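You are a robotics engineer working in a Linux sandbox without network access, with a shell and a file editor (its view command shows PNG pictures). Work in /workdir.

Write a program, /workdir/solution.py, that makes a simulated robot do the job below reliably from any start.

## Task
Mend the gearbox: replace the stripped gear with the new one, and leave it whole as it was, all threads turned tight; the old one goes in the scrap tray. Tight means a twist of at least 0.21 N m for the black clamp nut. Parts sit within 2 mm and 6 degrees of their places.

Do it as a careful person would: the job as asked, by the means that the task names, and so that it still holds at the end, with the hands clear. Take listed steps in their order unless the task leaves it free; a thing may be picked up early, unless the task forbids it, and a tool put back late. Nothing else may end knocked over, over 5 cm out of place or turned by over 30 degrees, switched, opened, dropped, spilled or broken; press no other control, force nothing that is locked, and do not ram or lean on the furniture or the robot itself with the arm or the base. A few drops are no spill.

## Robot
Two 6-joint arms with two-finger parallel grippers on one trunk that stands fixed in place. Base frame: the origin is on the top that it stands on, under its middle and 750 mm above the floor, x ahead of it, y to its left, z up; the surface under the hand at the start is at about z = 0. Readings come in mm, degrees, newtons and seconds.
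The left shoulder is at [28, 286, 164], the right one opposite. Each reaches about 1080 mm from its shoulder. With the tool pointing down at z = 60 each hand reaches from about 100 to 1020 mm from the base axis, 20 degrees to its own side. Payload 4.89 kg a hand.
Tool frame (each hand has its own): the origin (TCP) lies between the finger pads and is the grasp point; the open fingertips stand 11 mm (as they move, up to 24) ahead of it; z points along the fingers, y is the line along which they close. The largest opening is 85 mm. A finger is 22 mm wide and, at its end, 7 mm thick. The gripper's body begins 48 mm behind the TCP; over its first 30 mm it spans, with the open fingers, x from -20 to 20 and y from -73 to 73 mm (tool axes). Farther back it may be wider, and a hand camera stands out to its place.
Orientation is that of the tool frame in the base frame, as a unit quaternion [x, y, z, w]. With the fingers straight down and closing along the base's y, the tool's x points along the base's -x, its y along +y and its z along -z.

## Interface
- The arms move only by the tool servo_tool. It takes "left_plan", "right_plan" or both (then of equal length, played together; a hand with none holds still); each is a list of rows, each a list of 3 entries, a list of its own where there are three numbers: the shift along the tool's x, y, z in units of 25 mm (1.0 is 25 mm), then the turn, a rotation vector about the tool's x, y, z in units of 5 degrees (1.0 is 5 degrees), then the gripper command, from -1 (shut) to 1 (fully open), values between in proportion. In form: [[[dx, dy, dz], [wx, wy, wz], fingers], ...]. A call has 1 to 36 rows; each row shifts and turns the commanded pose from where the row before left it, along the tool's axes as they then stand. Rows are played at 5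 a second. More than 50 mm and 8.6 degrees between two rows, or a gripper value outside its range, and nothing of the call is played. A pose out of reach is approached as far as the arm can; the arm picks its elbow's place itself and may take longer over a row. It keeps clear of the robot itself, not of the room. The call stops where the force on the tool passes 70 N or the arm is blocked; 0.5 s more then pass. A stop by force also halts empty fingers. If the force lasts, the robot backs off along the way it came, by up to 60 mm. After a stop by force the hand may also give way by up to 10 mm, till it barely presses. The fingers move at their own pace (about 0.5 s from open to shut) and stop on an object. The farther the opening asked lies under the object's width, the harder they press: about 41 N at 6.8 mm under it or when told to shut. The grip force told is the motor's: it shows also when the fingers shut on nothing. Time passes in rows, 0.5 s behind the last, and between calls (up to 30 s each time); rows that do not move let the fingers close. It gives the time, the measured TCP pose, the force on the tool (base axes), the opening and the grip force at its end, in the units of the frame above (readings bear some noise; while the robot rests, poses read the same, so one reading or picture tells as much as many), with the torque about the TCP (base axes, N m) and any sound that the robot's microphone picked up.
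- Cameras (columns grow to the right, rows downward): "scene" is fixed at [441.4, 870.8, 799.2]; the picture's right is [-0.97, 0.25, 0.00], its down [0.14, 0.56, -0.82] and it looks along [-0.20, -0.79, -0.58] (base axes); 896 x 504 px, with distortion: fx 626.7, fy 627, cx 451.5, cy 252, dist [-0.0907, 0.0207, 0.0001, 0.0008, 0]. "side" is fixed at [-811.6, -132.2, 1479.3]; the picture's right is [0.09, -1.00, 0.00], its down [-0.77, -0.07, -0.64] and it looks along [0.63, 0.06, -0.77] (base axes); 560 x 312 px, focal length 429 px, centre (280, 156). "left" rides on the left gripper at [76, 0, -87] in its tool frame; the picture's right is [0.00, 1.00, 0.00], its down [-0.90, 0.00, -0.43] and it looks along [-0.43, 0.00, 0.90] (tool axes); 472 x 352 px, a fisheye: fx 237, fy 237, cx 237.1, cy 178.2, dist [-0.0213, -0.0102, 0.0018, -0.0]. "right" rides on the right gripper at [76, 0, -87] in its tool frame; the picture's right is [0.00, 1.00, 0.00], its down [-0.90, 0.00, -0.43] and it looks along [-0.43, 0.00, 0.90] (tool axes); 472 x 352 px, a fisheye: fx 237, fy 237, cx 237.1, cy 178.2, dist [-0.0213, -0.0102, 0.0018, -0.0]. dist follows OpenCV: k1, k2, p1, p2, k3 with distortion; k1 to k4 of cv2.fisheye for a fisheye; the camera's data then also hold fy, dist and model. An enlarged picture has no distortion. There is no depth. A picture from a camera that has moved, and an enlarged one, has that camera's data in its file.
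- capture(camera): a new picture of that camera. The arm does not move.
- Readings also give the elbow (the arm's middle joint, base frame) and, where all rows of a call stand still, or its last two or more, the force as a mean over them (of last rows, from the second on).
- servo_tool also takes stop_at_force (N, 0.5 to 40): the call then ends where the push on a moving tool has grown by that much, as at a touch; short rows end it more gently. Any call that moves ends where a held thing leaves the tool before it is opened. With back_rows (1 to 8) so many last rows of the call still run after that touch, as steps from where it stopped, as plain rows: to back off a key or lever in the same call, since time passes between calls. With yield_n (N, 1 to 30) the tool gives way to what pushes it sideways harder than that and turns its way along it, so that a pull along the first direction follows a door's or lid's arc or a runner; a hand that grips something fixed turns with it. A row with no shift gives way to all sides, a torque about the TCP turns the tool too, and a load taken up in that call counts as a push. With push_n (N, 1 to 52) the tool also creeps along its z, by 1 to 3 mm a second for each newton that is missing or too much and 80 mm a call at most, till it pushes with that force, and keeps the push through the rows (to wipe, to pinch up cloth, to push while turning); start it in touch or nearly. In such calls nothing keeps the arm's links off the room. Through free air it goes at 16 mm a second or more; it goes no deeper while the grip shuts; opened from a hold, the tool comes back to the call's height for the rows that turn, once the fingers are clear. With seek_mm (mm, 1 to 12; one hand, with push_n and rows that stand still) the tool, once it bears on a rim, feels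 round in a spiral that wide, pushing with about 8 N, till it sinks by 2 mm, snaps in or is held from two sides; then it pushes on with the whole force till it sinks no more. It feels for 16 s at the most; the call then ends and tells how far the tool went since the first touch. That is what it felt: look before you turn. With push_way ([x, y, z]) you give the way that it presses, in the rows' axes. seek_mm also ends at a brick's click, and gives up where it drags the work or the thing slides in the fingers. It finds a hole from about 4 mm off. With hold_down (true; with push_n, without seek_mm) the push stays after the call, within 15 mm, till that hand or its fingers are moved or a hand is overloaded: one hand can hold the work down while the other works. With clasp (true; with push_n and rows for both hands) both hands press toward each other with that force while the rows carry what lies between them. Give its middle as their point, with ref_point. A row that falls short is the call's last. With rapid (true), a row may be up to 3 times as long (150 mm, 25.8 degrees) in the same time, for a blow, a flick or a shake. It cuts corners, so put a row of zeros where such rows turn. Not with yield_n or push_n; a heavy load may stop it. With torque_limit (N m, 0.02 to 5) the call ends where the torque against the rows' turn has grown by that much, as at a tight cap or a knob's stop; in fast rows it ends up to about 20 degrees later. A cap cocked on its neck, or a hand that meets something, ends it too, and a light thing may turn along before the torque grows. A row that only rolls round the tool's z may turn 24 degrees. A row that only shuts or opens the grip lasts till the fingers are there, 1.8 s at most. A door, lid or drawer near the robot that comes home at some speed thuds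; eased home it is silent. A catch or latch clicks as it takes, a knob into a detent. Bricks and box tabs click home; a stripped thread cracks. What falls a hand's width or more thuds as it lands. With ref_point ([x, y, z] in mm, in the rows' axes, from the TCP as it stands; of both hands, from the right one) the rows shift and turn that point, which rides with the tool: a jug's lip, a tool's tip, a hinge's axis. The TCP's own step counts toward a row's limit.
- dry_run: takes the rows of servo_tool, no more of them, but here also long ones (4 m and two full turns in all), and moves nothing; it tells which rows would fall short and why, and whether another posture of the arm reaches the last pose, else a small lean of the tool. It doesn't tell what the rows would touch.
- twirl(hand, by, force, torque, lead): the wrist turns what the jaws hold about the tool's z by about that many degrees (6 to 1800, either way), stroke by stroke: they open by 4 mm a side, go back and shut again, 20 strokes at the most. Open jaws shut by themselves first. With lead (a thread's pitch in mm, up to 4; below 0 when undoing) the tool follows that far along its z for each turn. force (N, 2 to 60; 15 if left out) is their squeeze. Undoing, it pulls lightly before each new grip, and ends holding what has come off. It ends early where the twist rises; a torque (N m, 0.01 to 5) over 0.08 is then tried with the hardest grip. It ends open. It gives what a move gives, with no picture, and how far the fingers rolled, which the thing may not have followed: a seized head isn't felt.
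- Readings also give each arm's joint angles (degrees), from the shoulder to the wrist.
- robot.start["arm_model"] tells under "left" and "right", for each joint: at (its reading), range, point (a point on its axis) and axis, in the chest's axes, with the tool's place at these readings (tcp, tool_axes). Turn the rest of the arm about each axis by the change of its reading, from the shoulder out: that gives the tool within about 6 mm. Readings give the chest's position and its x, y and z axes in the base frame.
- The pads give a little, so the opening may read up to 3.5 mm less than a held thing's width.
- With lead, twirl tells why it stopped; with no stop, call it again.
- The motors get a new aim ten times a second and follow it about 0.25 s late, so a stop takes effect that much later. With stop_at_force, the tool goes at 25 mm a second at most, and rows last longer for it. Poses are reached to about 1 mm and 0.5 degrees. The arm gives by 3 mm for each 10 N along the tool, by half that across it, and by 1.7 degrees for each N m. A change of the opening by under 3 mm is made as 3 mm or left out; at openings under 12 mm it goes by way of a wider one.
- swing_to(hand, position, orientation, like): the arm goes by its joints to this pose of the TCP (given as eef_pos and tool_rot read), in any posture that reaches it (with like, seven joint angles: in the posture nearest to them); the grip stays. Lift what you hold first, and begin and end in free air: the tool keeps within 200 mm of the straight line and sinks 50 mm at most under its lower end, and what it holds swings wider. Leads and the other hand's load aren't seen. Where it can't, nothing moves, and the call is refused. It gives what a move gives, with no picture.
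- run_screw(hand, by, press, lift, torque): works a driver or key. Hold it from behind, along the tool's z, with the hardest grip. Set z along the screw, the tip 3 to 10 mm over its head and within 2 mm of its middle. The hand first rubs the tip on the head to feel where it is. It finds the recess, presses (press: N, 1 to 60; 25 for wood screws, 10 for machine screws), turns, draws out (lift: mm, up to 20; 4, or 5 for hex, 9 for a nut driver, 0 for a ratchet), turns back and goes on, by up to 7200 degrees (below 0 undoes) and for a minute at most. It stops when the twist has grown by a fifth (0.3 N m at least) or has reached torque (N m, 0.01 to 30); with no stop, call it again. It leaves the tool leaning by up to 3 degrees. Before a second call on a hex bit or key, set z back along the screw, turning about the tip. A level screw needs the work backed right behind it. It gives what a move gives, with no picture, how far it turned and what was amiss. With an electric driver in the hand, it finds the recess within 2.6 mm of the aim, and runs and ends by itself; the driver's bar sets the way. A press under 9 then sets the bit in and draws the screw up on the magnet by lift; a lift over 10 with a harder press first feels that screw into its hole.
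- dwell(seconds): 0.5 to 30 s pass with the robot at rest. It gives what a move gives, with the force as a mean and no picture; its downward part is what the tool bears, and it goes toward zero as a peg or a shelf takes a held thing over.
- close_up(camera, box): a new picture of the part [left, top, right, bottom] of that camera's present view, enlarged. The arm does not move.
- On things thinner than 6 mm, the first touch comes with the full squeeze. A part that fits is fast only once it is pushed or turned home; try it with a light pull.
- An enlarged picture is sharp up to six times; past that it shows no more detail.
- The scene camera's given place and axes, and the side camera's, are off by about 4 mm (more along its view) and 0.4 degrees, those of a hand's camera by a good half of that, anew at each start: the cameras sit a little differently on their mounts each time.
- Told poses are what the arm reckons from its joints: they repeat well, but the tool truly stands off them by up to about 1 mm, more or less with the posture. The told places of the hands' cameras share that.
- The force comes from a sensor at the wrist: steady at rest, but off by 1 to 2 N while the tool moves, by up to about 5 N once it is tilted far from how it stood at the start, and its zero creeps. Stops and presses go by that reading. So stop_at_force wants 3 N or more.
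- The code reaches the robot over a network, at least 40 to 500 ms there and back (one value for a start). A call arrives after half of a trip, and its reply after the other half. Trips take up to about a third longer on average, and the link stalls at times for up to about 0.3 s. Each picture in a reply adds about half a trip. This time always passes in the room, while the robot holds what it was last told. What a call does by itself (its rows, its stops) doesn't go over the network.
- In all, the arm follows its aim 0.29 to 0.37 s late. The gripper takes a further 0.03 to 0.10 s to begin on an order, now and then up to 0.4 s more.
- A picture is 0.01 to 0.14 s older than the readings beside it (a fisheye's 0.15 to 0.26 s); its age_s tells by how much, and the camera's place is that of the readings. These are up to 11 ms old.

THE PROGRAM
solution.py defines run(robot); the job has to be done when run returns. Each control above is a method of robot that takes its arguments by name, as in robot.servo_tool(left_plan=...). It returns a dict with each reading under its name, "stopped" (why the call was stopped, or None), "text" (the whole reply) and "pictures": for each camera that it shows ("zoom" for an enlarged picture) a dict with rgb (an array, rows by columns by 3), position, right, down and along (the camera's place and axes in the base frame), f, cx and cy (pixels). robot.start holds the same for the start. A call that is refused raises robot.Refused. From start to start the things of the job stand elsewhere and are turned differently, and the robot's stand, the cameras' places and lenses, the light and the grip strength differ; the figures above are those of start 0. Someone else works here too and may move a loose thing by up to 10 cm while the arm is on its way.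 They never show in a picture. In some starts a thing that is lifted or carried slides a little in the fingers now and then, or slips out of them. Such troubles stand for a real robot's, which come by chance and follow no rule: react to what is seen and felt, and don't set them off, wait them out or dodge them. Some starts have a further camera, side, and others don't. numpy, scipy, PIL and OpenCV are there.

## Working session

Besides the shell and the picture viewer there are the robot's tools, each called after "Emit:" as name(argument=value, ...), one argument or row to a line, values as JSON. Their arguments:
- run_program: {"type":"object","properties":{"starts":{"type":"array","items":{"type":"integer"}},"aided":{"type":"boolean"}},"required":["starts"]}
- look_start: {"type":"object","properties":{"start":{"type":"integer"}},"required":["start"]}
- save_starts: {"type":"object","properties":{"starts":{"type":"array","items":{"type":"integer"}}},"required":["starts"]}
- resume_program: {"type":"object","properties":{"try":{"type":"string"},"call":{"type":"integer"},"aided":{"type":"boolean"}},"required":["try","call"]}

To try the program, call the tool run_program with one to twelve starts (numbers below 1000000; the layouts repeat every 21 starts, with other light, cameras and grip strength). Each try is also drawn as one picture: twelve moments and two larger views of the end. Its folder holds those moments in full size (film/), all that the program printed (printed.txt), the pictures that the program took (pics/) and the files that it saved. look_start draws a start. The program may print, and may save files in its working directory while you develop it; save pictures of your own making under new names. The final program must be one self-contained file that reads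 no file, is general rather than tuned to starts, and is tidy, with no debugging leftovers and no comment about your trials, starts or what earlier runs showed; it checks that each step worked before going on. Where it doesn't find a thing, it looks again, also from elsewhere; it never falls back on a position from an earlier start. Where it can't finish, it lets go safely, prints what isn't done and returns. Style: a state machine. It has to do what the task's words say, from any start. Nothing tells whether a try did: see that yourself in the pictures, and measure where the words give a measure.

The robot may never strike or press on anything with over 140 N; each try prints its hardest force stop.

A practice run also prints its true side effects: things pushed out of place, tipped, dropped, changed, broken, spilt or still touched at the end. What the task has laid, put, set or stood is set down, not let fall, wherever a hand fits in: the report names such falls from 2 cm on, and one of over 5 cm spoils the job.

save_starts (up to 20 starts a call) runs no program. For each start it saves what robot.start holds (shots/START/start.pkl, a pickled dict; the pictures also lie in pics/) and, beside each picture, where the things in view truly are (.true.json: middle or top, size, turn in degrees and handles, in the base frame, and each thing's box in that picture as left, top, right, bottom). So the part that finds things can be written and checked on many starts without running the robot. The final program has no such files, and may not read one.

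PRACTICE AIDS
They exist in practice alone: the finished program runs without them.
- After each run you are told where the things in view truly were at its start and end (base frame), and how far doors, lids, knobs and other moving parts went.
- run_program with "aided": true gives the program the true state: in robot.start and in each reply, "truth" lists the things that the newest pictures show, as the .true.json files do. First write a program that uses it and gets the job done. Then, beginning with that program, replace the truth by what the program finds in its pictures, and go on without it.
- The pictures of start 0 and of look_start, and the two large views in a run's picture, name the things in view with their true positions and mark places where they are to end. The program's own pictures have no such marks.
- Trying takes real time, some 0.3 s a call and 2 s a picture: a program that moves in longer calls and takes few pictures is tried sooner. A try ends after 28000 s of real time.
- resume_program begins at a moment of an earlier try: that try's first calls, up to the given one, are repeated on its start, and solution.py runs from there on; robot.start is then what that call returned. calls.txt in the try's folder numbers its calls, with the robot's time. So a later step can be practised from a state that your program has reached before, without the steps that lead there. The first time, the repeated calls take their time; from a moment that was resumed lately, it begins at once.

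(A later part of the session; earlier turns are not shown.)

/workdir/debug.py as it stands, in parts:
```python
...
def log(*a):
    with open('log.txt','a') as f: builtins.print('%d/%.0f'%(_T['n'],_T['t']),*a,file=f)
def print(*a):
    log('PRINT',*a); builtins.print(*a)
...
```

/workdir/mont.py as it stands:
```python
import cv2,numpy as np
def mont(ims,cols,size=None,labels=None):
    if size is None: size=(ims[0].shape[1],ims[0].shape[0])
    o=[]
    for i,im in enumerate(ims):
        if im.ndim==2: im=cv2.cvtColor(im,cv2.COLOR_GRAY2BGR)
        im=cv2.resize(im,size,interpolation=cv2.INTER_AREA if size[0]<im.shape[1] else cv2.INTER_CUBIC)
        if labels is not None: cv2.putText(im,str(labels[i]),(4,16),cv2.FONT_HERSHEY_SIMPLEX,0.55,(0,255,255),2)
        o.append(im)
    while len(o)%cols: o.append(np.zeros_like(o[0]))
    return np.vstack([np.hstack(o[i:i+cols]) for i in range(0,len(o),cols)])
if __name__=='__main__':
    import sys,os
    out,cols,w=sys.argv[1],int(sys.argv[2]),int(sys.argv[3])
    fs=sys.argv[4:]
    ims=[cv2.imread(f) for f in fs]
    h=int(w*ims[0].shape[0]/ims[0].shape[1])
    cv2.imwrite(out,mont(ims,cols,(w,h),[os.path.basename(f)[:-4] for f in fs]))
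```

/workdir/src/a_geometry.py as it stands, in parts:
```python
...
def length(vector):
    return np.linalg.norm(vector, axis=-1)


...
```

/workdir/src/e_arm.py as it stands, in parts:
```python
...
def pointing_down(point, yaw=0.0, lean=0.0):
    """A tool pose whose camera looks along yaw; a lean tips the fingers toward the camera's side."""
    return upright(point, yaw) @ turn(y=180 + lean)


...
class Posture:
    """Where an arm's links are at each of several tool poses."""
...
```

```bash
cd /workdir; grep -v '^[0-9/]*     [lr] ' runs/012_start2/log.txt | grep -v ' loc ' | cut -c1-200
```

```text
0/0 STATE survey None None None cpu0
26/40   find new gear True (207.5 233.7 4.0) y71.9 t0.0 err (0.5 -1.3 0.1) y-0 truetilt 0
30/45   find gearbox True (208.0 20.4 0.0) y-72.6 t0.0 err (0.0 -0.6 0.0) y0 truetilt 0
30/45 STATE approach clamp nut table None cpu14
43/86   calibrate right True (-0.52 0.14 -2.67) (-0.08 -0.05 -0.02) err (-0.4 -1.1 -0.0) y0 truetilt 0
44/86   sight_case True (207.8 19.6 0.0) y-72.6 t0.0 err (-0.2 -1.4 -0.0) y0 truetilt 0
45/86   sight clamp nut True (203.0 34.8 80.0) y-72.6 t0.0 err (-0.0 -1.2 -0.0) y-0 truetilt 0
45/86 STATE take clamp nut table right cpu35
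48/94 STATE unscrew clamp nut table right cpu35
80/173 STATE lift clamp nut table right cpu35
81/175 STATE set_down clamp nut table right cpu35
84/180   sight_load True hold (-1.1 0.7 38.0) (289.1 -139.6 112.8) y103.3 t1.0 err (-1.7 -0.7 -1.2) y-0 truetilt 0
86/186 STATE release clamp nut table right cpu36
90/190   sight clamp nut True (291.3 -141.0 0.0) y103.1 t0.0 err (-0.7 -1.0 0.0) y-0 truetilt 0
90/190 STATE approach cover table right cpu37
93/194   sight_case True (207.2 19.1 0.0) y-72.2 t0.0 err (0.2 -0.9 -0.0) y-0 truetilt 0
94/194   sight cover True (217.0 -11.3 76.0) y-72.2 t0.0 err (-0.8 -1.8 -0.0) y-0 truetilt 0
94/194 STATE take cover table right cpu38
97/202 STATE lift cover table right cpu38
98/205 STATE set_down cover table right cpu38
101/214   sight_load True hold (0.9 0.4 30.5) (389.9 -320.4 122.5) y165.1 t1.1 err (-1.1 -0.7 0.0) y0 truetilt 1
103/220 STATE release cover table right cpu41
107/224   sight cover True (391.2 -319.6 0.0) y166.8 t0.0 err (-0.6 -0.8 -0.0) y-0 truetilt 0
107/224 STATE approach output gear table right cpu42
110/229   sight_case True (207.0 18.9 0.0) y-72.3 t0.0 err (-1.0 -1.1 -0.0) y-0 truetilt 0
111/229   sight output gear True (216.9 -11.6 65.0) y-72.5 t0.0 err (-0.1 -1.6 -0.5) y1 truetilt 0
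111/229 STATE take output gear table right cpu42
114/235 STATE lift output gear table right cpu43
115/239 STATE set_down output gear table right cpu43
118/243   sight_load False hold (0.5 0.0 37.1) (329.0 -200.1 114.3) y-162.6 t0.4 err (-0.9 -1.1 3.8) y1 truetilt 0
120/248 STATE release output gear table right cpu44
124/253   sight output gear True (329.5 -199.6 0.0) y-164.2 t0.0 err (-0.5 -0.6 -0.5) y-0 truetilt 0
124/253 STATE approach stripped gear scrap right cpu44
139/286   calibrate left True (-1.24 -3.13 2.45) (-0.20 -0.05 -0.03) err (0.6 0.7 0.0) y-0 truetilt 0
140/286   sight_case True (207.6 21.0 0.0) y-72.4 t0.0 err (0.6 1.0 0.0) y-0 truetilt 0
141/286   sight stripped gear True (202.8 36.4 54.3) y-72.0 t0.0 err (-0.2 0.4 0.4) y-0 truetilt 0
141/286 STATE take stripped gear scrap left cpu54
144/293 STATE lift stripped gear scrap left cpu54
145/297 STATE set_down stripped gear scrap left cpu54
151/303   sight_load True hold (0.8 -0.4 34.3) (197.9 -331.5 117.9) y-122.8 t0.4 err (-0.2 0.5 -0.0) y0 truetilt 0
153/310 STATE release stripped gear scrap left cpu54
157/315   sight stripped gear True (197.5 -331.9 4.0) y-122.8 t0.0 err (-0.5 0.1 0.1) y0 truetilt 0
157/315 STATE approach new gear case left cpu55
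162/328   sight new gear True (207.3 233.7 4.0) y71.9 t0.0 err (0.3 -1.3 0.1) y-0 truetilt 0
162/328 STATE take new gear case right cpu56
164/330   sight new gear True (207.2 233.5 4.0) y71.9 t0.0 err (0.2 -1.5 0.1) y-0 truetilt 0
166/334 STATE lift new gear case right cpu56
167/336 STATE aim new gear case right cpu56
170/339   sight_case True (207.4 19.2 0.0) y-72.4 t0.0 err (0.4 -0.8 0.0) y-0 truetilt 0
171/339   sight_load True hold (0.9 0.3 33.3) (200.0 95.7 118.6) y107.3 t0.5 err (-0.0 -2.2 0.7) y0 truetilt 0
172/342 STATE seat new gear case right cpu56
175/353 STATE release new gear case right cpu56
179/357   sight_case True (207.1 19.1 0.0) y-72.4 t0.0 err (0.1 -0.9 0.0) y-0 truetilt 0
180/357   sight new gear True (202.3 34.2 54.3) y107.4 t0.0 err (-0.7 -0.8 0.4) y0 truetilt 0
180/357 STATE approach output gear case right cpu57
183/363   sight output gear True (329.8 -199.9 0.0) y-164.2 t0.0 err (-0.2 -0.9 -0.5) y-0 truetilt 0
183/363 STATE take output gear case right cpu57
185/365   sight output gear True (329.4 -200.1 0.0) y-164.2 t0.0 err (-0.6 -1.1 -0.5) y-0 truetilt 0
187/369 STATE lift output gear case right cpu57
188/371 STATE aim output gear case right cpu57
191/374   sight_case True (207.2 18.8 0.0) y-72.4 t0.0 err (0.2 -1.2 0.0) y-0 truetilt 0
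192/374   sight_load True hold (0.7 -0.7 37.0) (273.7 6.5 115.6) y-162.4 t0.1 err (-1.3 -1.5 0.1) y-0 truetilt 0
193/377 STATE seat output gear case right cpu58
195/383 STATE release output gear case right cpu58
199/388   sight_case True (207.1 18.9 0.0) y-72.3 t0.0 err (0.1 -1.1 0.0) y-0 truetilt 0
200/388   sight output gear True (216.8 -11.6 65.0) y-162.4 t0.0 err (-0.2 -1.6 -0.5) y-0 truetilt 0
200/388 STATE approach cover case right cpu58
203/393   sight cover True (391.3 -319.6 0.0) y167.0 t0.0 err (-0.5 -0.8 -0.0) y-0 truetilt 0
203/393 STATE take cover case right cpu59
205/397   sight cover True (391.3 -319.8 0.0) y166.9 t0.0 err (-0.6 -1.1 -0.0) y-0 truetilt 0
207/401 STATE lift cover case right cpu60
208/404 STATE aim cover case right cpu60
211/411   sight_case True (207.0 18.8 0.0) y-72.3 t0.0 err (-0.0 -1.2 0.0) y-0 truetilt 0
212/411   sight_load True hold (2.3 -0.6 29.3) (273.1 5.3 123.5) y-72.1 t0.1 err (-0.7 -1.3 0.4) y-0 truetilt 0
213/414 STATE seat cover case right cpu61
215/420 STATE release cover case right cpu61
219/424   sight_case True (207.1 19.1 0.0) y-72.3 t0.0 err (0.1 -0.9 0.0) y-0 truetilt 0
220/424   sight cover True (216.6 -11.5 76.0) y-71.7 t0.0 err (-0.4 -1.1 0.0) y0 truetilt 0
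220/424 STATE approach clamp nut case right cpu63
223/430   sight clamp nut True (291.5 -141.0 0.0) y103.1 t0.0 err (-0.5 -1.0 0.0) y0 truetilt 0
223/430 STATE take clamp nut case right cpu64
225/432   sight clamp nut True (291.3 -141.2 0.0) y103.1 t0.0 err (-0.7 -1.2 0.0) y-0 truetilt 0
227/436 STATE lift clamp nut case right cpu64
228/438 STATE aim clamp nut case right cpu64
231/440   sight_case True (207.3 19.0 0.0) y-72.4 t0.0 err (0.3 -1.0 0.0) y-0 truetilt 0
232/440   sight_load True hold (-0.2 -0.6 38.8) (260.2 52.6 112.9) y107.8 t0.5 err (0.1 -0.4 -0.1) y-0 truetilt 0
233/443 STATE seat clamp nut case right cpu64
236/449 STATE tighten clamp nut case right cpu64
277/539 STATE release clamp nut case right cpu65
281/543   sight_case True (206.6 18.7 0.0) y-72.2 t0.0 err (-0.4 -1.3 0.0) y-0 truetilt 0
282/543   sight clamp nut True (201.6 34.1 80.0) y107.8 t0.0 err (-0.4 -0.9 0.0) y0 truetilt 0
282/543 STATE finish clamp nut case right cpu65
284/551 END
```

View /workdir/runs/012_start2/film.png

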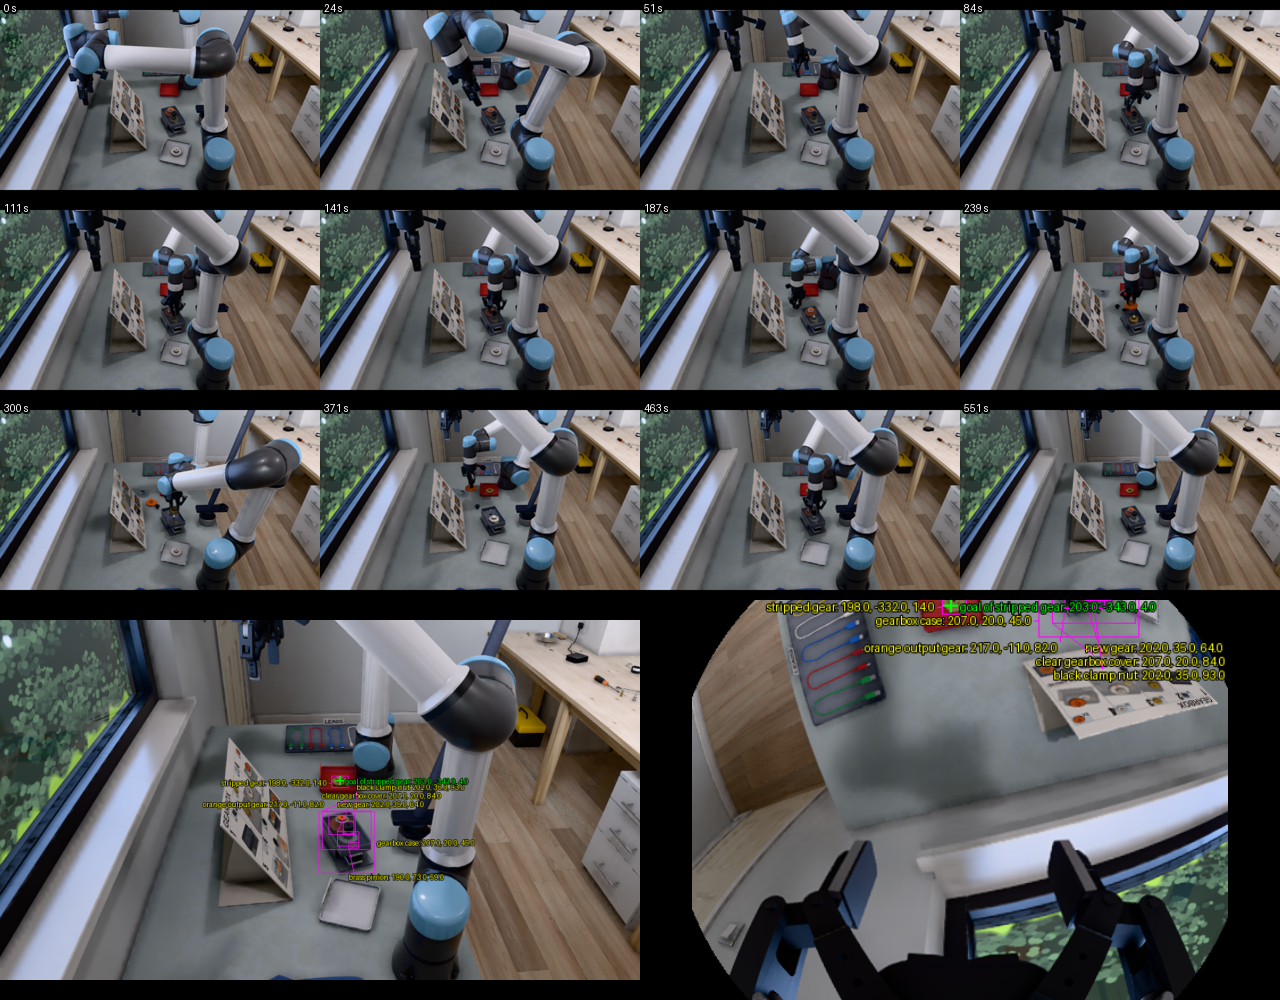

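```bash
cd /workdir && cat > st.sh <<'EOF'
#!/bin/bash
# st.sh run_start from to : log lines between call numbers
f=$(ls -d /workdir/runs/${1/_/_start})/log.txt
awk -F/ -v a=$2 -v b=$3 '$1+0>=a && $1+0<=b' $f | sed 's/   */ /g; s/stop_at_force/saf/' | cut -c1-${4:-230}
EOF
chmod +x st.sh; ./st.sh 012_2 45 81 | grep -v ' loc '; ./st.sh 012_2 172 178;  ./st.sh 012_2 233 280
```

```text
45/86 sight clamp nut True (203.0 34.8 80.0) y-72.6 t0.0 err (-0.0 -1.2 -0.0) y-0 truetilt 0
45/86 STATE take clamp nut table right cpu35
46/90 r 2 (202.2 34.4 137.8) q99 F (-0.1 0.6 0.9) T0.01 op 41.6 0.1
47/92 r 5 {'saf': 6} (203.1 34.7 118.2) q99 F (0.3 0.6 0.2) T0.01 op 41.6 0.2
48/94 r 1 (203.9 35.2 118.8) q99 F (2.6 3.2 0.0) T0.04 op 29.6 33.1
48/94 STATE unscrew clamp nut table right cpu35
49/97 r 12 (202.6 35.2 119.5) q-167 F (-2.2 3.9 0.1) T-0.02 op 29.6 32.7
50/98 r 5 {'saf': 3} (202.6 35.3 119.5) q-167 F (-0.6 0.3 -0.5) T0.00 op 29.6 32.9 stopped in row 3 (right hand): touch
51/100 r 2 (203.7 35.1 119.6) q-167 F (-1.0 0.5 0.0) T0.00 op 38.4 0.1
52/104 r 15 (203.7 35.0 119.1) q167 F (-0.1 0.1 0.2) T0.00 op 38.7 0.0
53/105 r 1 (203.0 35.4 119.1) q167 F (-2.4 0.9 0.2) T0.01 op 29.1 33.0
54/109 r 15 (202.9 35.6 120.1) q-167 F (-3.4 5.3 -2.4) T-0.02 op 29.1 32.4
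55/111 r 5 {'saf': 3} (202.7 35.4 120.1) q-167 F (-1.2 0.1 0.5) T-0.02 op 29.1 32.8 stopped in row 3 (right hand): touch
56/112 r 2 (203.5 34.6 120.1) q-167 F (0.4 -0.1 -0.1) T0.01 op 38.4 0.2
57/116 r 15 (203.5 34.5 119.6) q167 F (-0.3 0.7 -0.9) T0.01 op 38.4 0.1
58/117 r 1 (202.9 35.1 119.6) q167 F (-3.0 2.2 0.4) T0.01 op 29.6 32.1
59/121 r 15 (202.6 35.2 120.7) q-167 F (-2.9 1.4 -0.6) T-0.03 op 29.6 32.7
60/123 r 5 {'saf': 3} (202.6 35.2 120.7) q-167 F (-0.3 0.3 -0.4) T0.02 op 29.6 32.7 stopped in row 3 (right hand): touch
61/124 r 2 (203.7 35.1 120.6) q-167 F (-0.3 0.0 -0.3) T-0.02 op 38.4 0.1
62/128 r 15 (203.7 35.0 120.2) q167 F (-0.2 0.6 0.6) T-0.01 op 38.4 0.0
63/130 r 1 (202.8 35.4 120.3) q167 F (-2.0 1.1 1.0) T0.03 op 30.1 32.3
64/134 r 15 (202.8 35.3 121.1) q-167 F (-3.5 6.9 -0.6) T-0.03 op 30.1 33.0
65/135 r 5 {'saf': 3} (202.8 35.2 121.1) q-167 F (-0.5 1.6 0.3) T-0.01 op 30.1 33.0 stopped in row 4 (right hand): touch
66/137 r 2 (203.3 35.2 121.1) q-167 F (0.3 0.8 0.3) T0.00 op 38.7 0.0
67/141 r 15 (203.8 35.1 120.6) q167 F (0.4 0.2 0.2) T0.00 op 38.7 0.0
68/142 r 1 (202.9 35.4 120.9) q167 F (-2.4 1.2 0.6) T0.02 op 30.1 32.2
69/146 r 15 (202.9 35.3 121.8) q-167 F (-3.0 0.9 -0.8) T-0.03 op 30.1 33.1
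70/148 r 5 {'saf': 3} (202.9 35.3 121.8) q-167 F (-0.2 0.3 -0.5) T-0.02 op 30.1 32.7 stopped in row 3 (right hand): touch
71/149 r 2 (202.8 35.3 121.8) q-167 F (0.1 0.5 -0.3) T0.00 op 38.4 0.1
72/153 r 15 (203.4 34.8 121.5) q167 F (-0.3 0.7 0.3) T0.00 op 38.4 0.0
73/155 r 1 (202.7 35.2 121.4) q167 F (-2.2 0.8 0.7) T0.03 op 30.1 32.8
74/159 r 15 (202.5 34.8 122.5) q-167 F (-2.9 0.9 -0.4) T-0.03 op 30.1 32.8
75/160 r 5 {'saf': 3} (202.5 34.8 122.5) q-168 F (-0.5 0.4 -0.3) T0.00 op 30.1 33.1 stopped in row 4 (right hand): touch
76/162 r 2 (203.7 35.1 122.6) q-167 F (-0.5 0.2 -0.5) T0.00 op 38.1 0.1
77/166 r 15 (203.6 35.0 122.2) q167 F (-0.4 0.4 -0.4) T0.01 op 38.1 0.0
78/167 r 1 (202.7 35.3 122.3) q167 F (-2.9 1.2 0.8) T0.05 op 29.6 32.5
79/171 r 15 (203.1 35.2 123.2) q-167 F (0.2 0.3 -0.1) T-0.01 op 29.6 33.2
80/173 r 5 {'saf': 3} (203.1 35.4 127.1) q-167 F (-0.5 0.6 -0.7) T-0.02 op 29.6 32.6
80/173 STATE lift clamp nut table right cpu35
81/175 r 6 {'saf': 5} (203.8 34.5 151.2) q-167 F (0.1 -0.1 -1.3) T-0.01 op 29.6 33.3
81/175 STATE set_down clamp nut table right cpu35
172/342 r 4 (201.9 35.6 151.8) q-36 F (-0.4 0.6 -0.7) T0.02 op 26.9 32.5
172/342 STATE seat new gear case right cpu56
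173/343 r 4 (201.7 35.5 125.8) q-36 F (-0.3 0.0 0.0) T0.01 op 26.9 33.3
174/347 r 21 {'saf': 5} (203.4 34.6 107.3) q-36 F (-1.1 -0.3 -0.8) T0.02 op 26.9 33.2 stopped in row 12 (right hand): touch
175/353 r 3 {'push_n': 8, 'seek_mm': 4} (203.1 34.1 88.1) q-36 F (-1.4 0.2 -0.1) T-0.01 op 26.9 32.7 the right tool went since the first touch: [0.2, -0.8, -0.1] stopped in row 3 (right hand): it sank and bears again, or is held f
175/353 STATE release new gear case right cpu56
176/354 r 1 (203.1 34.1 88.0) q-36 F (-0.4 -0.3 -0.3) T-0.01 op 38.4 0.0
177/356 r 4 (202.8 33.8 151.8) q-36 F (-0.9 0.0 -0.8) T-0.01 op 38.7 0.2
178/357 r 1 (202.8 33.8 151.6) q-36 F (-0.6 0.1 -0.7) T-0.02 op 85.1 0.0
233/443 r 3 (202.3 34.0 151.6) q38 F (0.4 0.5 -0.9) T0.01 op 30.1 32.9
233/443 STATE seat clamp nut case right cpu64
234/445 r 4 (202.3 34.1 130.9) q38 F (-0.1 0.5 -0.6) T0.01 op 30.1 33.2
235/447 r 9 {'saf': 5} (202.3 34.7 124.9) q38 F (-0.5 0.7 0.0) T0.02 op 30.1 32.8 stopped in row 5 (right hand): touch
236/449 r 5 {'saf': 3} (202.3 34.8 125.1) q38 F (-0.9 0.2 -0.4) T0.02 op 30.1 33.0 stopped in row 4 (right hand): touch
236/449 STATE tighten clamp nut case right cpu64
237/450 r 1 (202.3 34.8 124.9) q38 F (-1.0 -0.3 2.5) T0.01 op 30.1 33.6
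238/452 r 6 {'torque_limit': 0.12} (202.7 35.2 124.6) q167 F (-1.7 0.0 3.2) T0.04 op 30.1 32.4
239/454 r 2 (202.6 34.4 123.3) q167 F (-0.5 0.3 0.2) T0.02 op 38.1 0.1
240/458 r 15 (202.3 34.5 123.7) q-167 F (-0.3 0.4 -0.6) T-0.01 op 38.1 0.0
241/459 r 1 (202.1 34.4 124.0) q-167 F (-1.6 1.9 0.2) T-0.02 op 30.1 33.0
242/463 r 15 {'torque_limit': 0.12} (202.4 34.6 122.8) q167 F (-2.2 0.3 2.0) T0.03 op 30.1 33.6
243/464 r 2 (202.3 34.5 122.0) q167 F (-0.8 0.6 -0.1) T0.01 op 38.4 0.1
244/468 r 15 (202.1 34.5 121.5) q-167 F (-0.1 -0.1 -0.8) T0.02 op 38.4 0.0
245/470 r 1 (202.0 34.5 121.7) q-167 F (-0.2 -0.3 -0.3) T-0.01 op 29.6 32.8
246/474 r 15 {'torque_limit': 0.12} (202.3 34.1 120.5) q167 F (-1.5 -0.4 -0.4) T0.04 op 29.6 32.5
247/475 r 2 (202.2 34.1 120.4) q167 F (-0.4 -0.4 -0.4) T0.02 op 38.4 0.1
248/479 r 15 (202.3 34.1 120.0) q-167 F (0.0 0.2 -0.3) T0.00 op 38.4 0.0
249/480 r 1 (202.0 34.3 120.1) q-167 F (-1.7 1.2 0.6) T0.03 op 29.6 32.9
250/484 r 15 {'torque_limit': 0.12} (202.1 34.4 119.4) q167 F (-0.9 -0.1 -0.1) T0.03 op 29.6 32.9
251/486 r 2 (202.1 34.4 119.4) q167 F (-0.7 0.0 -0.5) T0.01 op 38.4 0.0
252/490 r 15 (202.2 34.3 118.8) q-167 F (-0.3 -0.2 -0.8) T0.00 op 38.4 0.0
253/491 r 1 (202.1 34.6 119.0) q-167 F (-1.3 1.2 -0.2) T0.02 op 29.6 32.7
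254/495 r 15 {'torque_limit': 0.12} (202.4 34.2 118.2) q167 F (-1.3 0.2 1.7) T0.03 op 29.6 32.4
255/497 r 2 (202.1 34.4 116.8) q167 F (-0.2 1.0 -0.6) T-0.01 op 38.4 0.3
256/501 r 15 (202.5 34.6 117.1) q-167 F (-0.6 0.2 -0.6) T0.00 op 38.4 0.0
257/502 r 1 (202.4 35.0 117.4) q-167 F (-2.8 1.7 0.1) T0.01 op 30.1 32.9
258/506 r 15 {'torque_limit': 0.12} (202.3 34.9 116.7) q168 F (0.1 -0.7 2.8) T0.04 op 30.1 32.5
259/508 r 2 (202.2 35.0 115.5) q167 F (-0.2 0.6 -0.4) T-0.01 op 38.7 0.1
260/512 r 15 (201.9 35.1 115.5) q-167 F (-0.2 0.1 -0.1) T-0.02 op 38.7 0.0
261/513 r 1 (202.0 34.8 115.7) q-167 F (-0.3 0.2 -0.4) T-0.03 op 30.1 32.4
262/517 r 15 {'torque_limit': 0.12} (202.0 34.6 114.7) q167 F (-0.9 -0.1 0.5) T0.02 op 30.1 32.5
263/519 r 2 (202.0 34.6 114.7) q167 F (-0.2 -0.1 -0.7) T-0.01 op 38.4 0.2
264/523 r 15 (202.4 34.7 114.2) q-167 F (-0.2 0.6 -0.7) T-0.01 op 38.4 0.0
265/524 r 1 (202.1 34.9 114.3) q-167 F (-1.7 1.3 -0.2) T0.03 op 30.1 33.0
266/526 r 15 {'torque_limit': 0.12} (202.3 34.7 114.2) q-108 F (0.4 0.1 -0.3) T-0.19 op 30.1 33.5 stopped in row 5 (right hand): the torque grew by the amount asked; the commanded pose is now the measured one
267/527 r 2 (202.2 34.8 117.9) q-109 F (0.2 0.7 -0.9) T-0.01 op 38.4 0.0
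268/528 r 1 (202.2 34.7 117.8) q-109 F (0.3 0.7 -1.1) T-0.01 op 38.4 0.1
269/530 r 1 (202.2 34.7 117.9) q-108 F (0.1 0.5 -0.2) T0.09 op 30.1 32.7
270/531 r 1 (202.2 34.7 117.9) q-105 F (0.4 -0.8 -0.1) T0.15 op 30.1 32.9
271/532 r 1 (202.2 34.8 117.9) q-101 F (-1.2 -2.2 1.2) T0.20 op 30.1 32.7
272/533 r 1 (202.2 34.7 117.9) q-97 F (0.3 1.2 -1.1) T0.30 op 30.1 32.3
273/534 r 1 (202.1 34.8 117.9) q-93 F (-0.9 -0.7 0.2) T0.21 op 29.6 32.9
274/535 r 1 (202.1 34.8 117.9) q-89 F (-0.5 -0.5 -0.5) T0.27 op 29.6 32.6
275/536 r 1 (202.2 34.7 117.9) q-85 F (-0.5 -0.2 -0.8) T0.31 op 29.6 33.4
276/538 r 1 (202.1 34.8 117.9) q-81 F (-0.2 0.7 -0.7) T0.43 op 29.6 33.0
277/539 r 1 (202.1 34.7 117.9) q-78 F (0.3 0.7 -0.7) T0.45 op 29.6 33.0
277/539 STATE release clamp nut case right cpu65
278/540 r 1 (202.1 34.7 117.8) q-77 F (-0.2 -0.3 -0.9) T-0.01 op 42.4 0.2
279/542 r 3 (201.9 33.9 151.9) q-77 F (-0.7 -0.1 -1.2) T-0.01 op 42.4 0.0
280/543 r 1 (201.9 33.9 151.7) q-77 F (-0.9 0.0 -0.9) T-0.02 op 85.1 0.0
```

```bash
cd /workdir && for s in 3 4; do grep -v '^[0-9/]*     [lr] ' runs/012_start$s/log.txt | grep -v ' loc ' | grep -E 'calib|False|load|PRINT|DRY|STATE (seat|release|unscrew|tighten|lift)' | cut -c1-170; done; tail -20 runs/012_start1/log.txt | cut -c1-200
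```

```text
41/70   calibrate right True (-0.51 3.09 -2.59) (-0.08 -0.10 -0.07) err (1.0 0.3 0.0) y1 truetilt 0
46/75 STATE unscrew clamp nut table right cpu32
98/170 STATE lift clamp nut table right cpu33
102/176   sight_load True hold (-0.3 -0.5 38.3) (290.3 -99.0 112.0) y11.9 t0.6 err (-0.6 0.9 -2.0) y0 truetilt 0
104/181 STATE release clamp nut table right cpu34
123/216   calibrate left True (1.66 -1.65 2.40) (-0.09 0.11 0.11) err (-0.0 -0.3 -0.0) y-1 truetilt 0
128/222 STATE lift cover table left cpu48
132/227   sight_load True hold (-0.1 0.2 28.8) (270.0 -19.0 123.8) y-85.4 t0.2 err (-0.5 0.8 -0.1) y-0 truetilt 0
134/232 STATE release cover table left cpu49
145/244 STATE lift output gear table left cpu51
149/250   sight_load True hold (-0.5 -0.0 36.3) (270.0 -220.0 115.5) y-85.6 t0.2 err (0.0 0.1 0.0) y-1 truetilt 0
151/254 STATE release output gear table left cpu52
162/271 STATE lift stripped gear scrap left cpu55
167/277   sight_load True hold (0.9 0.2 34.1) (194.3 -370.7 117.5) y-126.8 t0.1 err (0.3 0.3 0.6) y0 truetilt 0
169/283 STATE release stripped gear scrap left cpu55
182/302 STATE lift new gear case right cpu56
187/306   sight_load True hold (-0.4 -0.1 34.2) (191.7 -14.9 118.8) y4.4 t0.2 err (-0.3 0.1 0.9) y0 truetilt 0
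188/308 STATE seat new gear case right cpu57
191/332 STATE release new gear case right cpu57
205/351 STATE lift output gear case left cpu58
212/356   sight_load True hold (-0.9 0.6 36.7) (161.7 -168.6 115.5) y-85.1 t0.2 err (-0.3 0.4 -0.0) y-0 truetilt 0
213/358 STATE seat output gear case left cpu59
215/364 STATE release output gear case left cpu59
227/378 STATE lift cover case left cpu61
232/382   sight_load True hold (-0.0 0.4 28.6) (217.6 -104.1 123.2) y-85.5 t0.1 err (0.0 0.8 0.2) y-0 truetilt 0
233/384 STATE seat cover case left cpu62
235/390 STATE release cover case left cpu62
249/409 STATE lift clamp nut case right cpu65
254/413   sight_load True hold (-0.8 -0.5 39.1) (177.8 -8.5 114.2) y64.7 t0.7 err (0.9 0.4 -0.8) y0 truetilt 1
255/415 STATE seat clamp nut case right cpu65
258/420 STATE tighten clamp nut case right cpu65
318/522 STATE release clamp nut case right cpu66
41/74   calibrate left True (0.01 2.03 -3.28) (-0.03 -0.13 -0.07) err (-0.0 0.1 0.0) y-0 truetilt 0
46/79 STATE unscrew clamp nut table left cpu32
98/179 STATE lift clamp nut table left cpu32
104/188   sight_load True hold (-2.3 0.3 37.5) (172.0 -159.8 112.3) y-91.9 t0.5 err (0.9 0.2 -1.7) y-0 truetilt 0
106/192 STATE release clamp nut table left cpu34
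117/207 STATE lift cover table left cpu35
121/216   sight_load True hold (0.8 0.2 27.7) (468.8 280.2 124.3) y-129.6 t0.4 err (0.3 -0.1 -0.8) y-1 truetilt 0
123/221 STATE release cover table left cpu36
134/238 STATE lift output gear table left cpu38
138/243   sight_load True hold (1.2 -0.0 36.6) (269.7 -139.9 115.2) y-39.5 t0.4 err (-0.2 0.0 -0.3) y-1 truetilt 0
140/248 STATE release output gear table left cpu39
151/262 STATE lift stripped gear scrap left cpu40
156/268   sight_load True hold (0.8 0.2 33.8) (240.4 -326.2 118.1) y-64.5 t0.4 err (-0.6 0.7 0.2) y-1 truetilt 0
158/275 STATE release stripped gear scrap left cpu40
177/306   calibrate right True (-0.04 -3.44 -0.25) (-0.13 -0.03 -0.04) err (0.7 0.5 0.1) y-0 truetilt 0
182/312 STATE lift new gear case right cpu46
187/317   sight_load True hold (-0.4 -0.3 35.0) (189.7 88.3 116.6) y51.1 t0.1 err (-0.3 -0.7 -0.3) y0 truetilt 0
188/319 STATE seat new gear case right cpu47
191/327 STATE release new gear case right cpu47
203/341 STATE lift output gear case right cpu48
208/345   sight_load True hold (0.1 -0.1 37.1) (258.6 24.8 114.8) y-38.9 t0.3 err (0.5 0.8 -0.7) y0 truetilt 0
209/347 STATE seat output gear case right cpu48
212/359 STATE release output gear case right cpu48
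226/379 STATE lift cover case left cpu50
231/387   sight_load True hold (0.0 0.5 28.7) (239.7 50.9 124.0) y-39.4 t0.2 err (-0.0 0.2 -0.1) y-0 truetilt 0
232/390 STATE seat cover case left cpu52
237/402 STATE release cover case left cpu52
253/420 STATE lift clamp nut case left cpu53
258/424   sight_load True hold (-0.7 -0.3 39.6) (211.5 -5.4 113.2) y-99.2 t0.1 err (0.4 -0.4 -0.8) y0 truetilt 0
259/427 STATE seat clamp nut case left cpu54
262/432 STATE tighten clamp nut case left cpu54
312/524 STATE release clamp nut case left cpu54
163/309 STATE approach new gear case right cpu56
164/309     DRY right hand would fall short: row 14, 15, 16 (row 14: the arm would meet the other arm; short by 20.0 mm and 3.0 degrees; another posture of the arm reaches the last pose)
165/309     DRY right hand would fall short: row 14, 15, 16 (row 14: the arm would meet the other arm; short by 20.0 mm and 3.0 degrees; another posture of the arm reaches the last pose)
165/309 PRINT approach: the right arm has no free way
165/309 STATE recover new gear case right cpu56
165/309 STATE approach new gear case right cpu56
166/309     DRY right hand would fall short: row 14, 15, 16 (row 14: the arm would meet the other arm; short by 20.0 mm and 3.0 degrees; another posture of the arm reaches the last pose)
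167/309     DRY right hand would fall short: row 14, 15, 16 (row 14: the arm would meet the other arm; short by 20.0 mm and 3.0 degrees; another posture of the arm reaches the last pose)
167/309 PRINT approach: the right arm has no free way
167/309 STATE recover new gear case right cpu57
167/309 STATE approach new gear case right cpu57
168/309     DRY right hand would fall short: row 14, 15, 16 (row 14: the arm would meet the other arm; short by 20.0 mm and 3.0 degrees; another posture of the arm reaches the last pose)
169/309     DRY right hand would fall short: row 14, 15, 16 (row 14: the arm would meet the other arm; short by 20.0 mm and 3.0 degrees; another posture of the arm reaches the last pose)
169/309 PRINT approach: the right arm has no free way
169/309 STATE recover new gear case right cpu57
169/309 STATE approach new gear case right cpu57
170/309     DRY right hand would fall short: row 14, 15, 16 (row 14: the arm would meet the other arm; short by 20.0 mm and 3.0 degrees; another posture of the arm reaches the last pose)
171/309     DRY right hand would fall short: row 14, 15, 16 (row 14: the arm would meet the other arm; short by 20.0 mm and 3.0 degrees; another posture of the arm reaches the last pose)
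171/309 PRINT approach: the right arm has no free way
171/309 END
```

```bash
cd /workdir && ./st.sh 012_1 150 164 | grep -v ' loc '; for s in 1 2 3 4; do mkdir -p overviews/$s; cp runs/012_start$s/v00[1-6].pkl overviews/$s/; done; cat room_show.py; head -c 1500 runs/012_start1/calls.txt; grep -n "^16[0-5]" runs/012_start1/calls.txt | cut -c1-400
```

```text
151/291 sight_load True hold (0.6 0.1 33.8) (224.5 -322.3 118.1) y-64.8 t0.3 err (-1.4 0.7 0.2) y0 truetilt 0
152/293 l 5 (225.2 -322.3 67.9) q17 F (0.2 -0.3 0.0) T0.00 op 26.7 38.1
153/298 l 19 {'saf': 4} (225.6 -323.5 38.6) q17 F (0.4 -0.4 1.4) T0.00 op 26.7 37.4 stopped in row 18 (left hand): touch
153/298 STATE release stripped gear scrap left cpu53
154/299 l 1 (225.6 -323.4 38.5) q17 F (0.4 -0.1 0.6) T0.00 op 38.4 0.1
155/301 l 5 (225.7 -323.3 152.2) q17 F (0.4 0.2 -0.3) T0.00 op 38.4 0.1
156/302 l 1 (225.6 -323.3 152.1) q17 F (0.5 0.3 -0.5) T0.00 op 85.3 0.0
157/302 sight stripped gear True (225.9 -323.9 4.0) y-64.8 t0.0 err (-0.1 0.1 0.1) y0 truetilt 0
157/302 STATE approach new gear case left cpu54
159/309 l 23 (390.9 157.3 599.0) q-0 F (0.3 -0.1 -0.2) T0.00 op 85.3 0.0
160/309 DRY right hand would fall short: row 14, 15, 16 (row 14: the arm would meet the other arm; short by 20.0 mm and 3.0 degrees; another posture of the arm reaches the last pose)
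161/309 DRY right hand would fall short: row 14, 15, 16 (row 14: the arm would meet the other arm; short by 20.0 mm and 3.0 degrees; another posture of the arm reaches the last pose)
161/309 PRINT approach: the right arm has no free way
161/309 STATE recover new gear case right cpu55
161/309 STATE approach new gear case right cpu55
162/309 DRY right hand would fall short: row 14, 15, 16 (row 14: the arm would meet the other arm; short by 20.0 mm and 3.0 degrees; another posture of the arm reaches the last pose)
163/309 DRY right hand would fall short: row 14, 15, 16 (row 14: the arm would meet the other arm; short by 20.0 mm and 3.0 degrees; another posture of the arm reaches the last pose)
163/309 PRINT approach: the right arm has no free way
163/309 STATE recover new gear case right cpu56
163/309 STATE approach new gear case right cpu56
164/309 DRY right hand would fall short: row 14, 15, 16 (row 14: the arm would meet the other arm; short by 20.0 mm and 3.0 degrees; another posture of the arm reaches the last pose)
from dev import *
from mock import full_truth
ims=[]
for n in map(int,sys.argv[1:]):
    R=Room(); T=full_truth(n); b=Bench()
    for f in glob.glob(f'overviews/{n}/*.pkl'): R.add(loadv(f))
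    P=lambda k,z=0,c='centre':upright([*T[k][c][:2],z],T[k]['yaw'])
    b.move_case(P('gearbox case')); b.scrap.pose=P('gears scrap',0,'top'); b.spares.pose=P('new gear')
    R.update(b.standing())
    H=((R.distances<0)*R.cells[...,2]+10*(R.distances<0)).max(2)
    im=np.dstack([H*0.85,(R.bare>0)*np.clip(90+R.bare*2,0,255),H*0.85]).astype(np.uint8)
    for t in (b.case,b.scrap,b.spares): im[t.level_distance(R.floor)<0]=(0,160,255)
    L=Thing('l',(420,193,265),pose=P('gearbox leaflet')); im[abs(L.level_distance(R.floor))<5]=255
    ims.append(im)
cv2.imwrite('v/a.jpg',mont([cv2.resize(i,None,fx=3,fy=3,interpolation=0) for i in ims],3,None,sys.argv[1:]))
1 2.0 s servo_tool
2 3.9 s servo_tool
3 4.1 s dry_run
4 7.5 s servo_tool
5 7.7 s capture
6 8.2 s dry_run
7 11.4 s servo_tool
8 11.6 s capture
9 12.2 s dry_run
10 14.2 s servo_tool
11 14.4 s capture
12 15.0 s dry_run
13 18.4 s servo_tool
14 18.6 s capture
15 19.1 s dry_run
16 22.4 s servo_tool
17 22.6 s capture
18 23.1 s dry_run
19 25.1 s servo_tool
20 25.3 s capture
21 31.2 s dry_run
22 33.3 s servo_tool
23 33.5 s dry_run
24 37.4 s servo_tool
25 37.6 s close_up
26 38.3 s close_up
27 39.6 s dry_run
28 41.6 s servo_tool
29 41.8 s close_up
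30 42.4 s close_up
31 46.9 s dry_run
32 49.0 s servo_tool
33 50.6 s servo_tool
34 51.7 s servo_tool
35 51.9 s close_up
36 60.3 s servo_tool
37 61.3 s servo_tool
38 61.5 s close_up
39 69.3 s servo_tool
40 70.4 s servo_tool
41 70.6 s close_up
42 78.6 s servo_tool
43 79.7 s servo_tool
44 80.0 s close_up
45 81.5 s close_up
46 82.9 s servo_tool
47 84.8 s servo_tool
48 86.1 s servo_tool
49 89.1 s servo_tool
50 90.7 s servo_tool
51 92.6 s servo_tool
52 96.5 s servo_tool
53 97.8 s servo_tool
54 101.6 s servo_tool
55 103.0 s servo_tool
56 104.5 s servo_tool
57 108.4 s servo_tool
58 109.6 s servo_tool
59 113.5 s servo_tool
60 115.0 s servo_tool
61 116.5 s servo_tool
62 120.4 s servo_tool
63 121.6 s servo_tool
64 125.5 s servo_tool
65 126.8 s servo_tool
66 128.3 s servo_tool
67 132.2 s servo_tool
68 133.4 s servo_tool
69 137.3 s servo_tool
70 138.8 s servo_tool
71 140.2 s servo_tool
72 144.1 s servo_tool
73 145.4 s servo_tool
74 149.2 s servo_tool
75 150160:160 309.6 s dry_run
161:161 309.8 s dry_run
162:162 310.6 s dry_run
163:163 310.8 s dry_run
164:164 311.5 s dry_run
165:165 311.8 s dry_run
```

```bash
cd /workdir && ./st.sh 012_3 186 197 | grep -v ' loc '; ./st.sh 012_4 188 192;  ./st.sh 012_4 209 213; ./st.sh 012_4 232 243 300
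```

```text
186/306 sight_case True (154.8 -74.9 0.0) y-85.0 t0.0 err (0.8 0.1 -0.0) y0 truetilt 0
187/306 sight_load True hold (-0.4 -0.1 34.2) (191.7 -14.9 118.8) y4.4 t0.2 err (-0.3 0.1 0.9) y0 truetilt 0
188/308 r 3 (153.9 -59.2 152.9) q4 F (-0.1 0.4 0.4) T-0.01 op 26.7 32.7
188/308 STATE seat new gear case right cpu57
189/310 r 4 (153.9 -60.2 127.4) q4 F (-0.1 0.1 -0.3) T0.00 op 26.7 32.6
190/313 r 22 {'saf': 5} (152.6 -59.2 108.1) q4 F (-0.8 -0.4 -0.6) T-0.01 op 26.7 32.2 stopped in row 13 (right hand): touch
191/332 r 3 {'push_n': 8, 'seek_mm': 4} (151.4 -62.1 88.2) q6 F (3.1 -0.5 4.3) T-0.02 op 26.7 32.5 the right tool went since the first touch: [-1.0, -3.1, -1.0]
191/332 STATE release new gear case right cpu57
192/333 r 1 (151.3 -62.1 88.1) q6 F (0.2 -0.2 0.3) T-0.02 op 38.3 0.0
193/335 r 4 (151.5 -62.5 150.9) q5 F (0.1 0.3 -0.2) T-0.02 op 38.3 0.2
194/336 r 1 (151.6 -62.5 150.8) q5 F (-0.1 -0.1 0.0) T-0.02 op 84.7 0.1
195/336 sight_case True (153.6 -77.6 0.0) y-85.1 t0.0 err (0.6 0.4 -0.0) y-0 truetilt 0
196/336 sight new gear True (152.1 -61.8 54.3) y4.0 t0.0 err (0.1 0.2 0.4) y0 truetilt 0
196/336 STATE approach output gear case right cpu57
188/319 r 3 (166.3 33.7 152.3) q-6 F (0.4 0.5 -0.3) T0.02 op 26.7 32.9
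188/319 STATE seat new gear case right cpu47
189/320 r 4 (166.6 33.2 127.1) q-6 F (0.2 -0.1 -0.7) T0.02 op 26.7 33.0
190/323 r 21 {'saf': 5} (166.0 33.8 109.0) q-6 F (0.1 -1.1 0.5) T0.01 op 26.7 32.7 stopped in row 12 (right hand): touch
191/327 r 3 {'push_n': 8, 'seek_mm': 4} (165.7 32.8 88.9) q-6 F (0.5 0.0 1.4) T0.02 op 26.7 32.8 the right tool went since the first touch: [-0.1, -0.3, -19.7] stopped in row 3 (right hand): it sank and bears again, or is held fro
191/327 STATE release new gear case right cpu47
192/328 r 1 (165.7 32.8 88.9) q-6 F (1.2 0.6 0.7) T0.03 op 38.4 0.0
209/347 r 3 (204.7 2.7 151.3) q33 F (1.5 -0.1 -0.3) T0.01 op 23.7 32.8
209/347 STATE seat output gear case right cpu48
210/348 r 3 (204.2 3.3 131.7) q33 F (0.1 -0.5 -0.4) T0.02 op 23.7 33.2
211/350 r 18 {'saf': 5} (203.5 3.1 123.7) q33 F (0.1 0.0 -0.9) T0.01 op 23.7 32.6 stopped in row 8 (right hand): touch
212/359 r 3 {'push_n': 8, 'seek_mm': 4} (202.3 1.6 101.5) q33 F (0.9 0.0 0.7) T0.02 op 23.7 32.6 the right tool went since the first touch: [-1.1, -1.4, 0.1] stopped in row 3 (right hand): it sank and bears again, or is held from 
212/359 STATE release output gear case right cpu48
213/360 r 1 (202.2 1.8 101.4) q33 F (0.7 0.0 0.4) T0.02 op 35.6 0.0
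232/390 l 4 (201.3 3.4 152.7) q103 F (0.5 0.0 -2.5) T0.02 op 37.9 32.4
232/390 STATE seat cover case left cpu52
233/392 l 4 (201.3 3.3 132.6) q103 F (-0.2 0.8 -1.6) T0.03 op 37.9 33.0
234/395 l 17 {'saf': 5} (202.1 2.0 116.3) q103 F (-0.1 -0.7 -1.2) T0.00 op 37.9 32.6 stopped in row 12 (left hand): touch
235/396 l 4 {'push_n': 4} (202.4 1.7 116.3) q106 F (-0.3 -0.8 1.7) T-0.02 op 37.9 33.0
236/399 l 8 {'push_n': 4} (202.0 1.6 113.0) q99 F (-0.3 -0.7 -1.0) T0.08 op 37.9 32.3
237/402 l 12 {'push_n': 4} (201.9 1.3 107.6) q110 F (1.7 -3.1 2.0) T-0.43 op 37.9 32.0
237/402 STATE release cover case left cpu52
238/404 l 1 (201.9 1.2 107.6) q110 F (0.1 -0.6 -0.2) T0.03 op 50.0 0.1
239/405 l 3 (201.9 2.2 151.0) q111 F (-0.2 0.2 -1.2) T0.00 op 50.0 0.1
240/406 l 1 (201.9 2.2 150.9) q111 F (0.0 0.2 -1.4) T-0.01 op 84.8 0.0
241/406 loc v50 n1303 share 0.35 (177.6 22.9 0.0) y-40.0 t0.0 d (0.3 -0.1 0.0) 0.0
241/406 loc v50 n96 share 0.50 (134.7 58.7 54.2) y-40.0 t0.0 d (0.0 -0.2 0.0) -0.4
241/406 loc v50 n354 share 0.64 (165.2 33.2 54.3) y49.8 t0.0 d (-0.2 0.1 0.0) 0.4
241/406 loc v50 n375 share 0.78 (202.3 2.4 65.0) y-40.3 t0.0 d (0.3 0.0 0.0) -0.9
241/406 sight_case True (177.7 22.9 0.0) y-39.7 t0.0 err (-0.3 0.9 0.0) y0 truetilt 0
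242/406 loc v51 n293 share 0.72 (202.7 2.8 76.0) y-38.6 t0.0 d (0.4 0.3 0.0) 1.2
242/406 sight cover True (202.7 2.8 76.0) y-38.6 t0.0 err (-0.3 0.7 0.0) y-1 truetilt 0
242/406 STATE approach clamp nut case left cpu53
```

```bash
cd /workdir && cat > t9.py <<'EOF'
from dev import *
L=pointing_down([390.9,157.3,600],-20)
PL=Posture(1,L[None]); print(PL.swing,PL.roll)
for yaw in range(1,361,30):
    R=pointing_down([206,311,152],yaw-89+15)
    PR=Posture(-1,R[None])
    a,b=PR.whole[0],PL.whole[0]
    d=length(a[:,None,:3]-b[None,:,:3])-a[:,None,3]-b[None,:,3]
    i,j=np.unravel_index(d.argmin(),d.shape)
    print(yaw,d.min().round(),i,j,a[i],b[j])
EOF
python3 t9.py | head -3; cat kin0.py | head -80; ./st.sh 012_1 1 160 | grep ' r ' | tail -3
```

```text
[-19.95] [0.05]
1 63.0 48 4 [158.18 296.38 214.    21.  ] [ 33.38 346.68 164.    60.  ]
31 44.0 47 2 [147.49 365.56 251.    19.  ] [ 60. 420. 184.  60.]
import numpy as np
SIDE={'left':1,'right':-1}
def ik(h,p,R):
    s=SIDE[h]; B=np.array([60,420*s,164.]); z=R[:,2]
    W=p-242*z; d=W-B; r=np.hypot(*d[:2])
    th=np.arctan2(d[1],d[0])+s*np.arcsin(min(1,134/r))
    u=np.array([np.cos(th),np.sin(th),0]); v=-s*np.array([-u[1],u[0],0]); Z=np.array([0,0,1.])
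    a=-(z@Z)*u+(z@u)*Z; a/=np.linalg.norm(a)
    W2=W-100*a; e=W2-B; x,y=e@u,e[2]; D=np.hypot(x,y)
    c=(425**2+D*D-392**2)/(2*425*D)
    q2=np.arctan2(x,y)-np.arccos(np.clip(c,-1,1))
    E=B+425*(np.sin(q2)*u+np.cos(q2)*Z)
    return dict(B=B,u=u,v=v,E=E,W1=W2-134*v,W2=W2,W=W,a=a,th=np.degrees(th),q2=np.degrees(q2),z=z)
def caps(h,p,R,op):
    k=ik(h,p,R); B,v,E,W1,W2,W,a,z=[k[n] for n in 'B v E W1 W2 W a z'.split()]; Z=np.array([0,0,1.])
    T=lambda *c:p+R@np.array(c,float)
    w=op/2
    return {'foot':(B-100*Z,B+20*Z,60),'sh':(B+38*v,B+158*v,60),'up':(B+138*v,B+138*v+(E-B)*400/425,50),'el':(E+27*v,E+147*v,55),'fore':(E+7*v,W1+7*v,38),
     'w1':(W1-13*v,W1+127*v,40),'w2':(W2-10*a,W2+110*a,40),'w3':(W-20*z,W+100*z,40),'body':(T(0,0,-140),T(0,0,-90),42),'cam':(T(76,0,-97),T(76,0,-98),20),'kn':(T(0,-45,-62),T(0,45,-62),20),
     'f1':(T(0,w+5,-40),T(0,w+3,12),11),'f2':(T(0,-w-5,-40),T(0,-w-3,12),11)}
def sd(a0,a1,b0,b1):
    t=np.linspace(0,1,60)[:,None]; P=a0+(a1-a0)*t; d=b1-b0
    s=np.clip((P-b0)@d/(d@d),0,1)[:,None]
    D=np.linalg.norm(P-b0-s*d,axis=1); return D.min()
123/240 r 1 (149.9 -78.8 152.5) q-11 F (-0.4 0.1 -1.0) T0.02 op 85.3 0.0
126/247 r 20 (481.5 -392.9 600.0) q0 F (-0.5 0.0 0.0) T0.01 op 85.3 0.1
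147/288 r 7 (390.0 -155.6 600.1) q0 F (0.1 -0.5 0.0) T0.01 op 85.3 0.1
```

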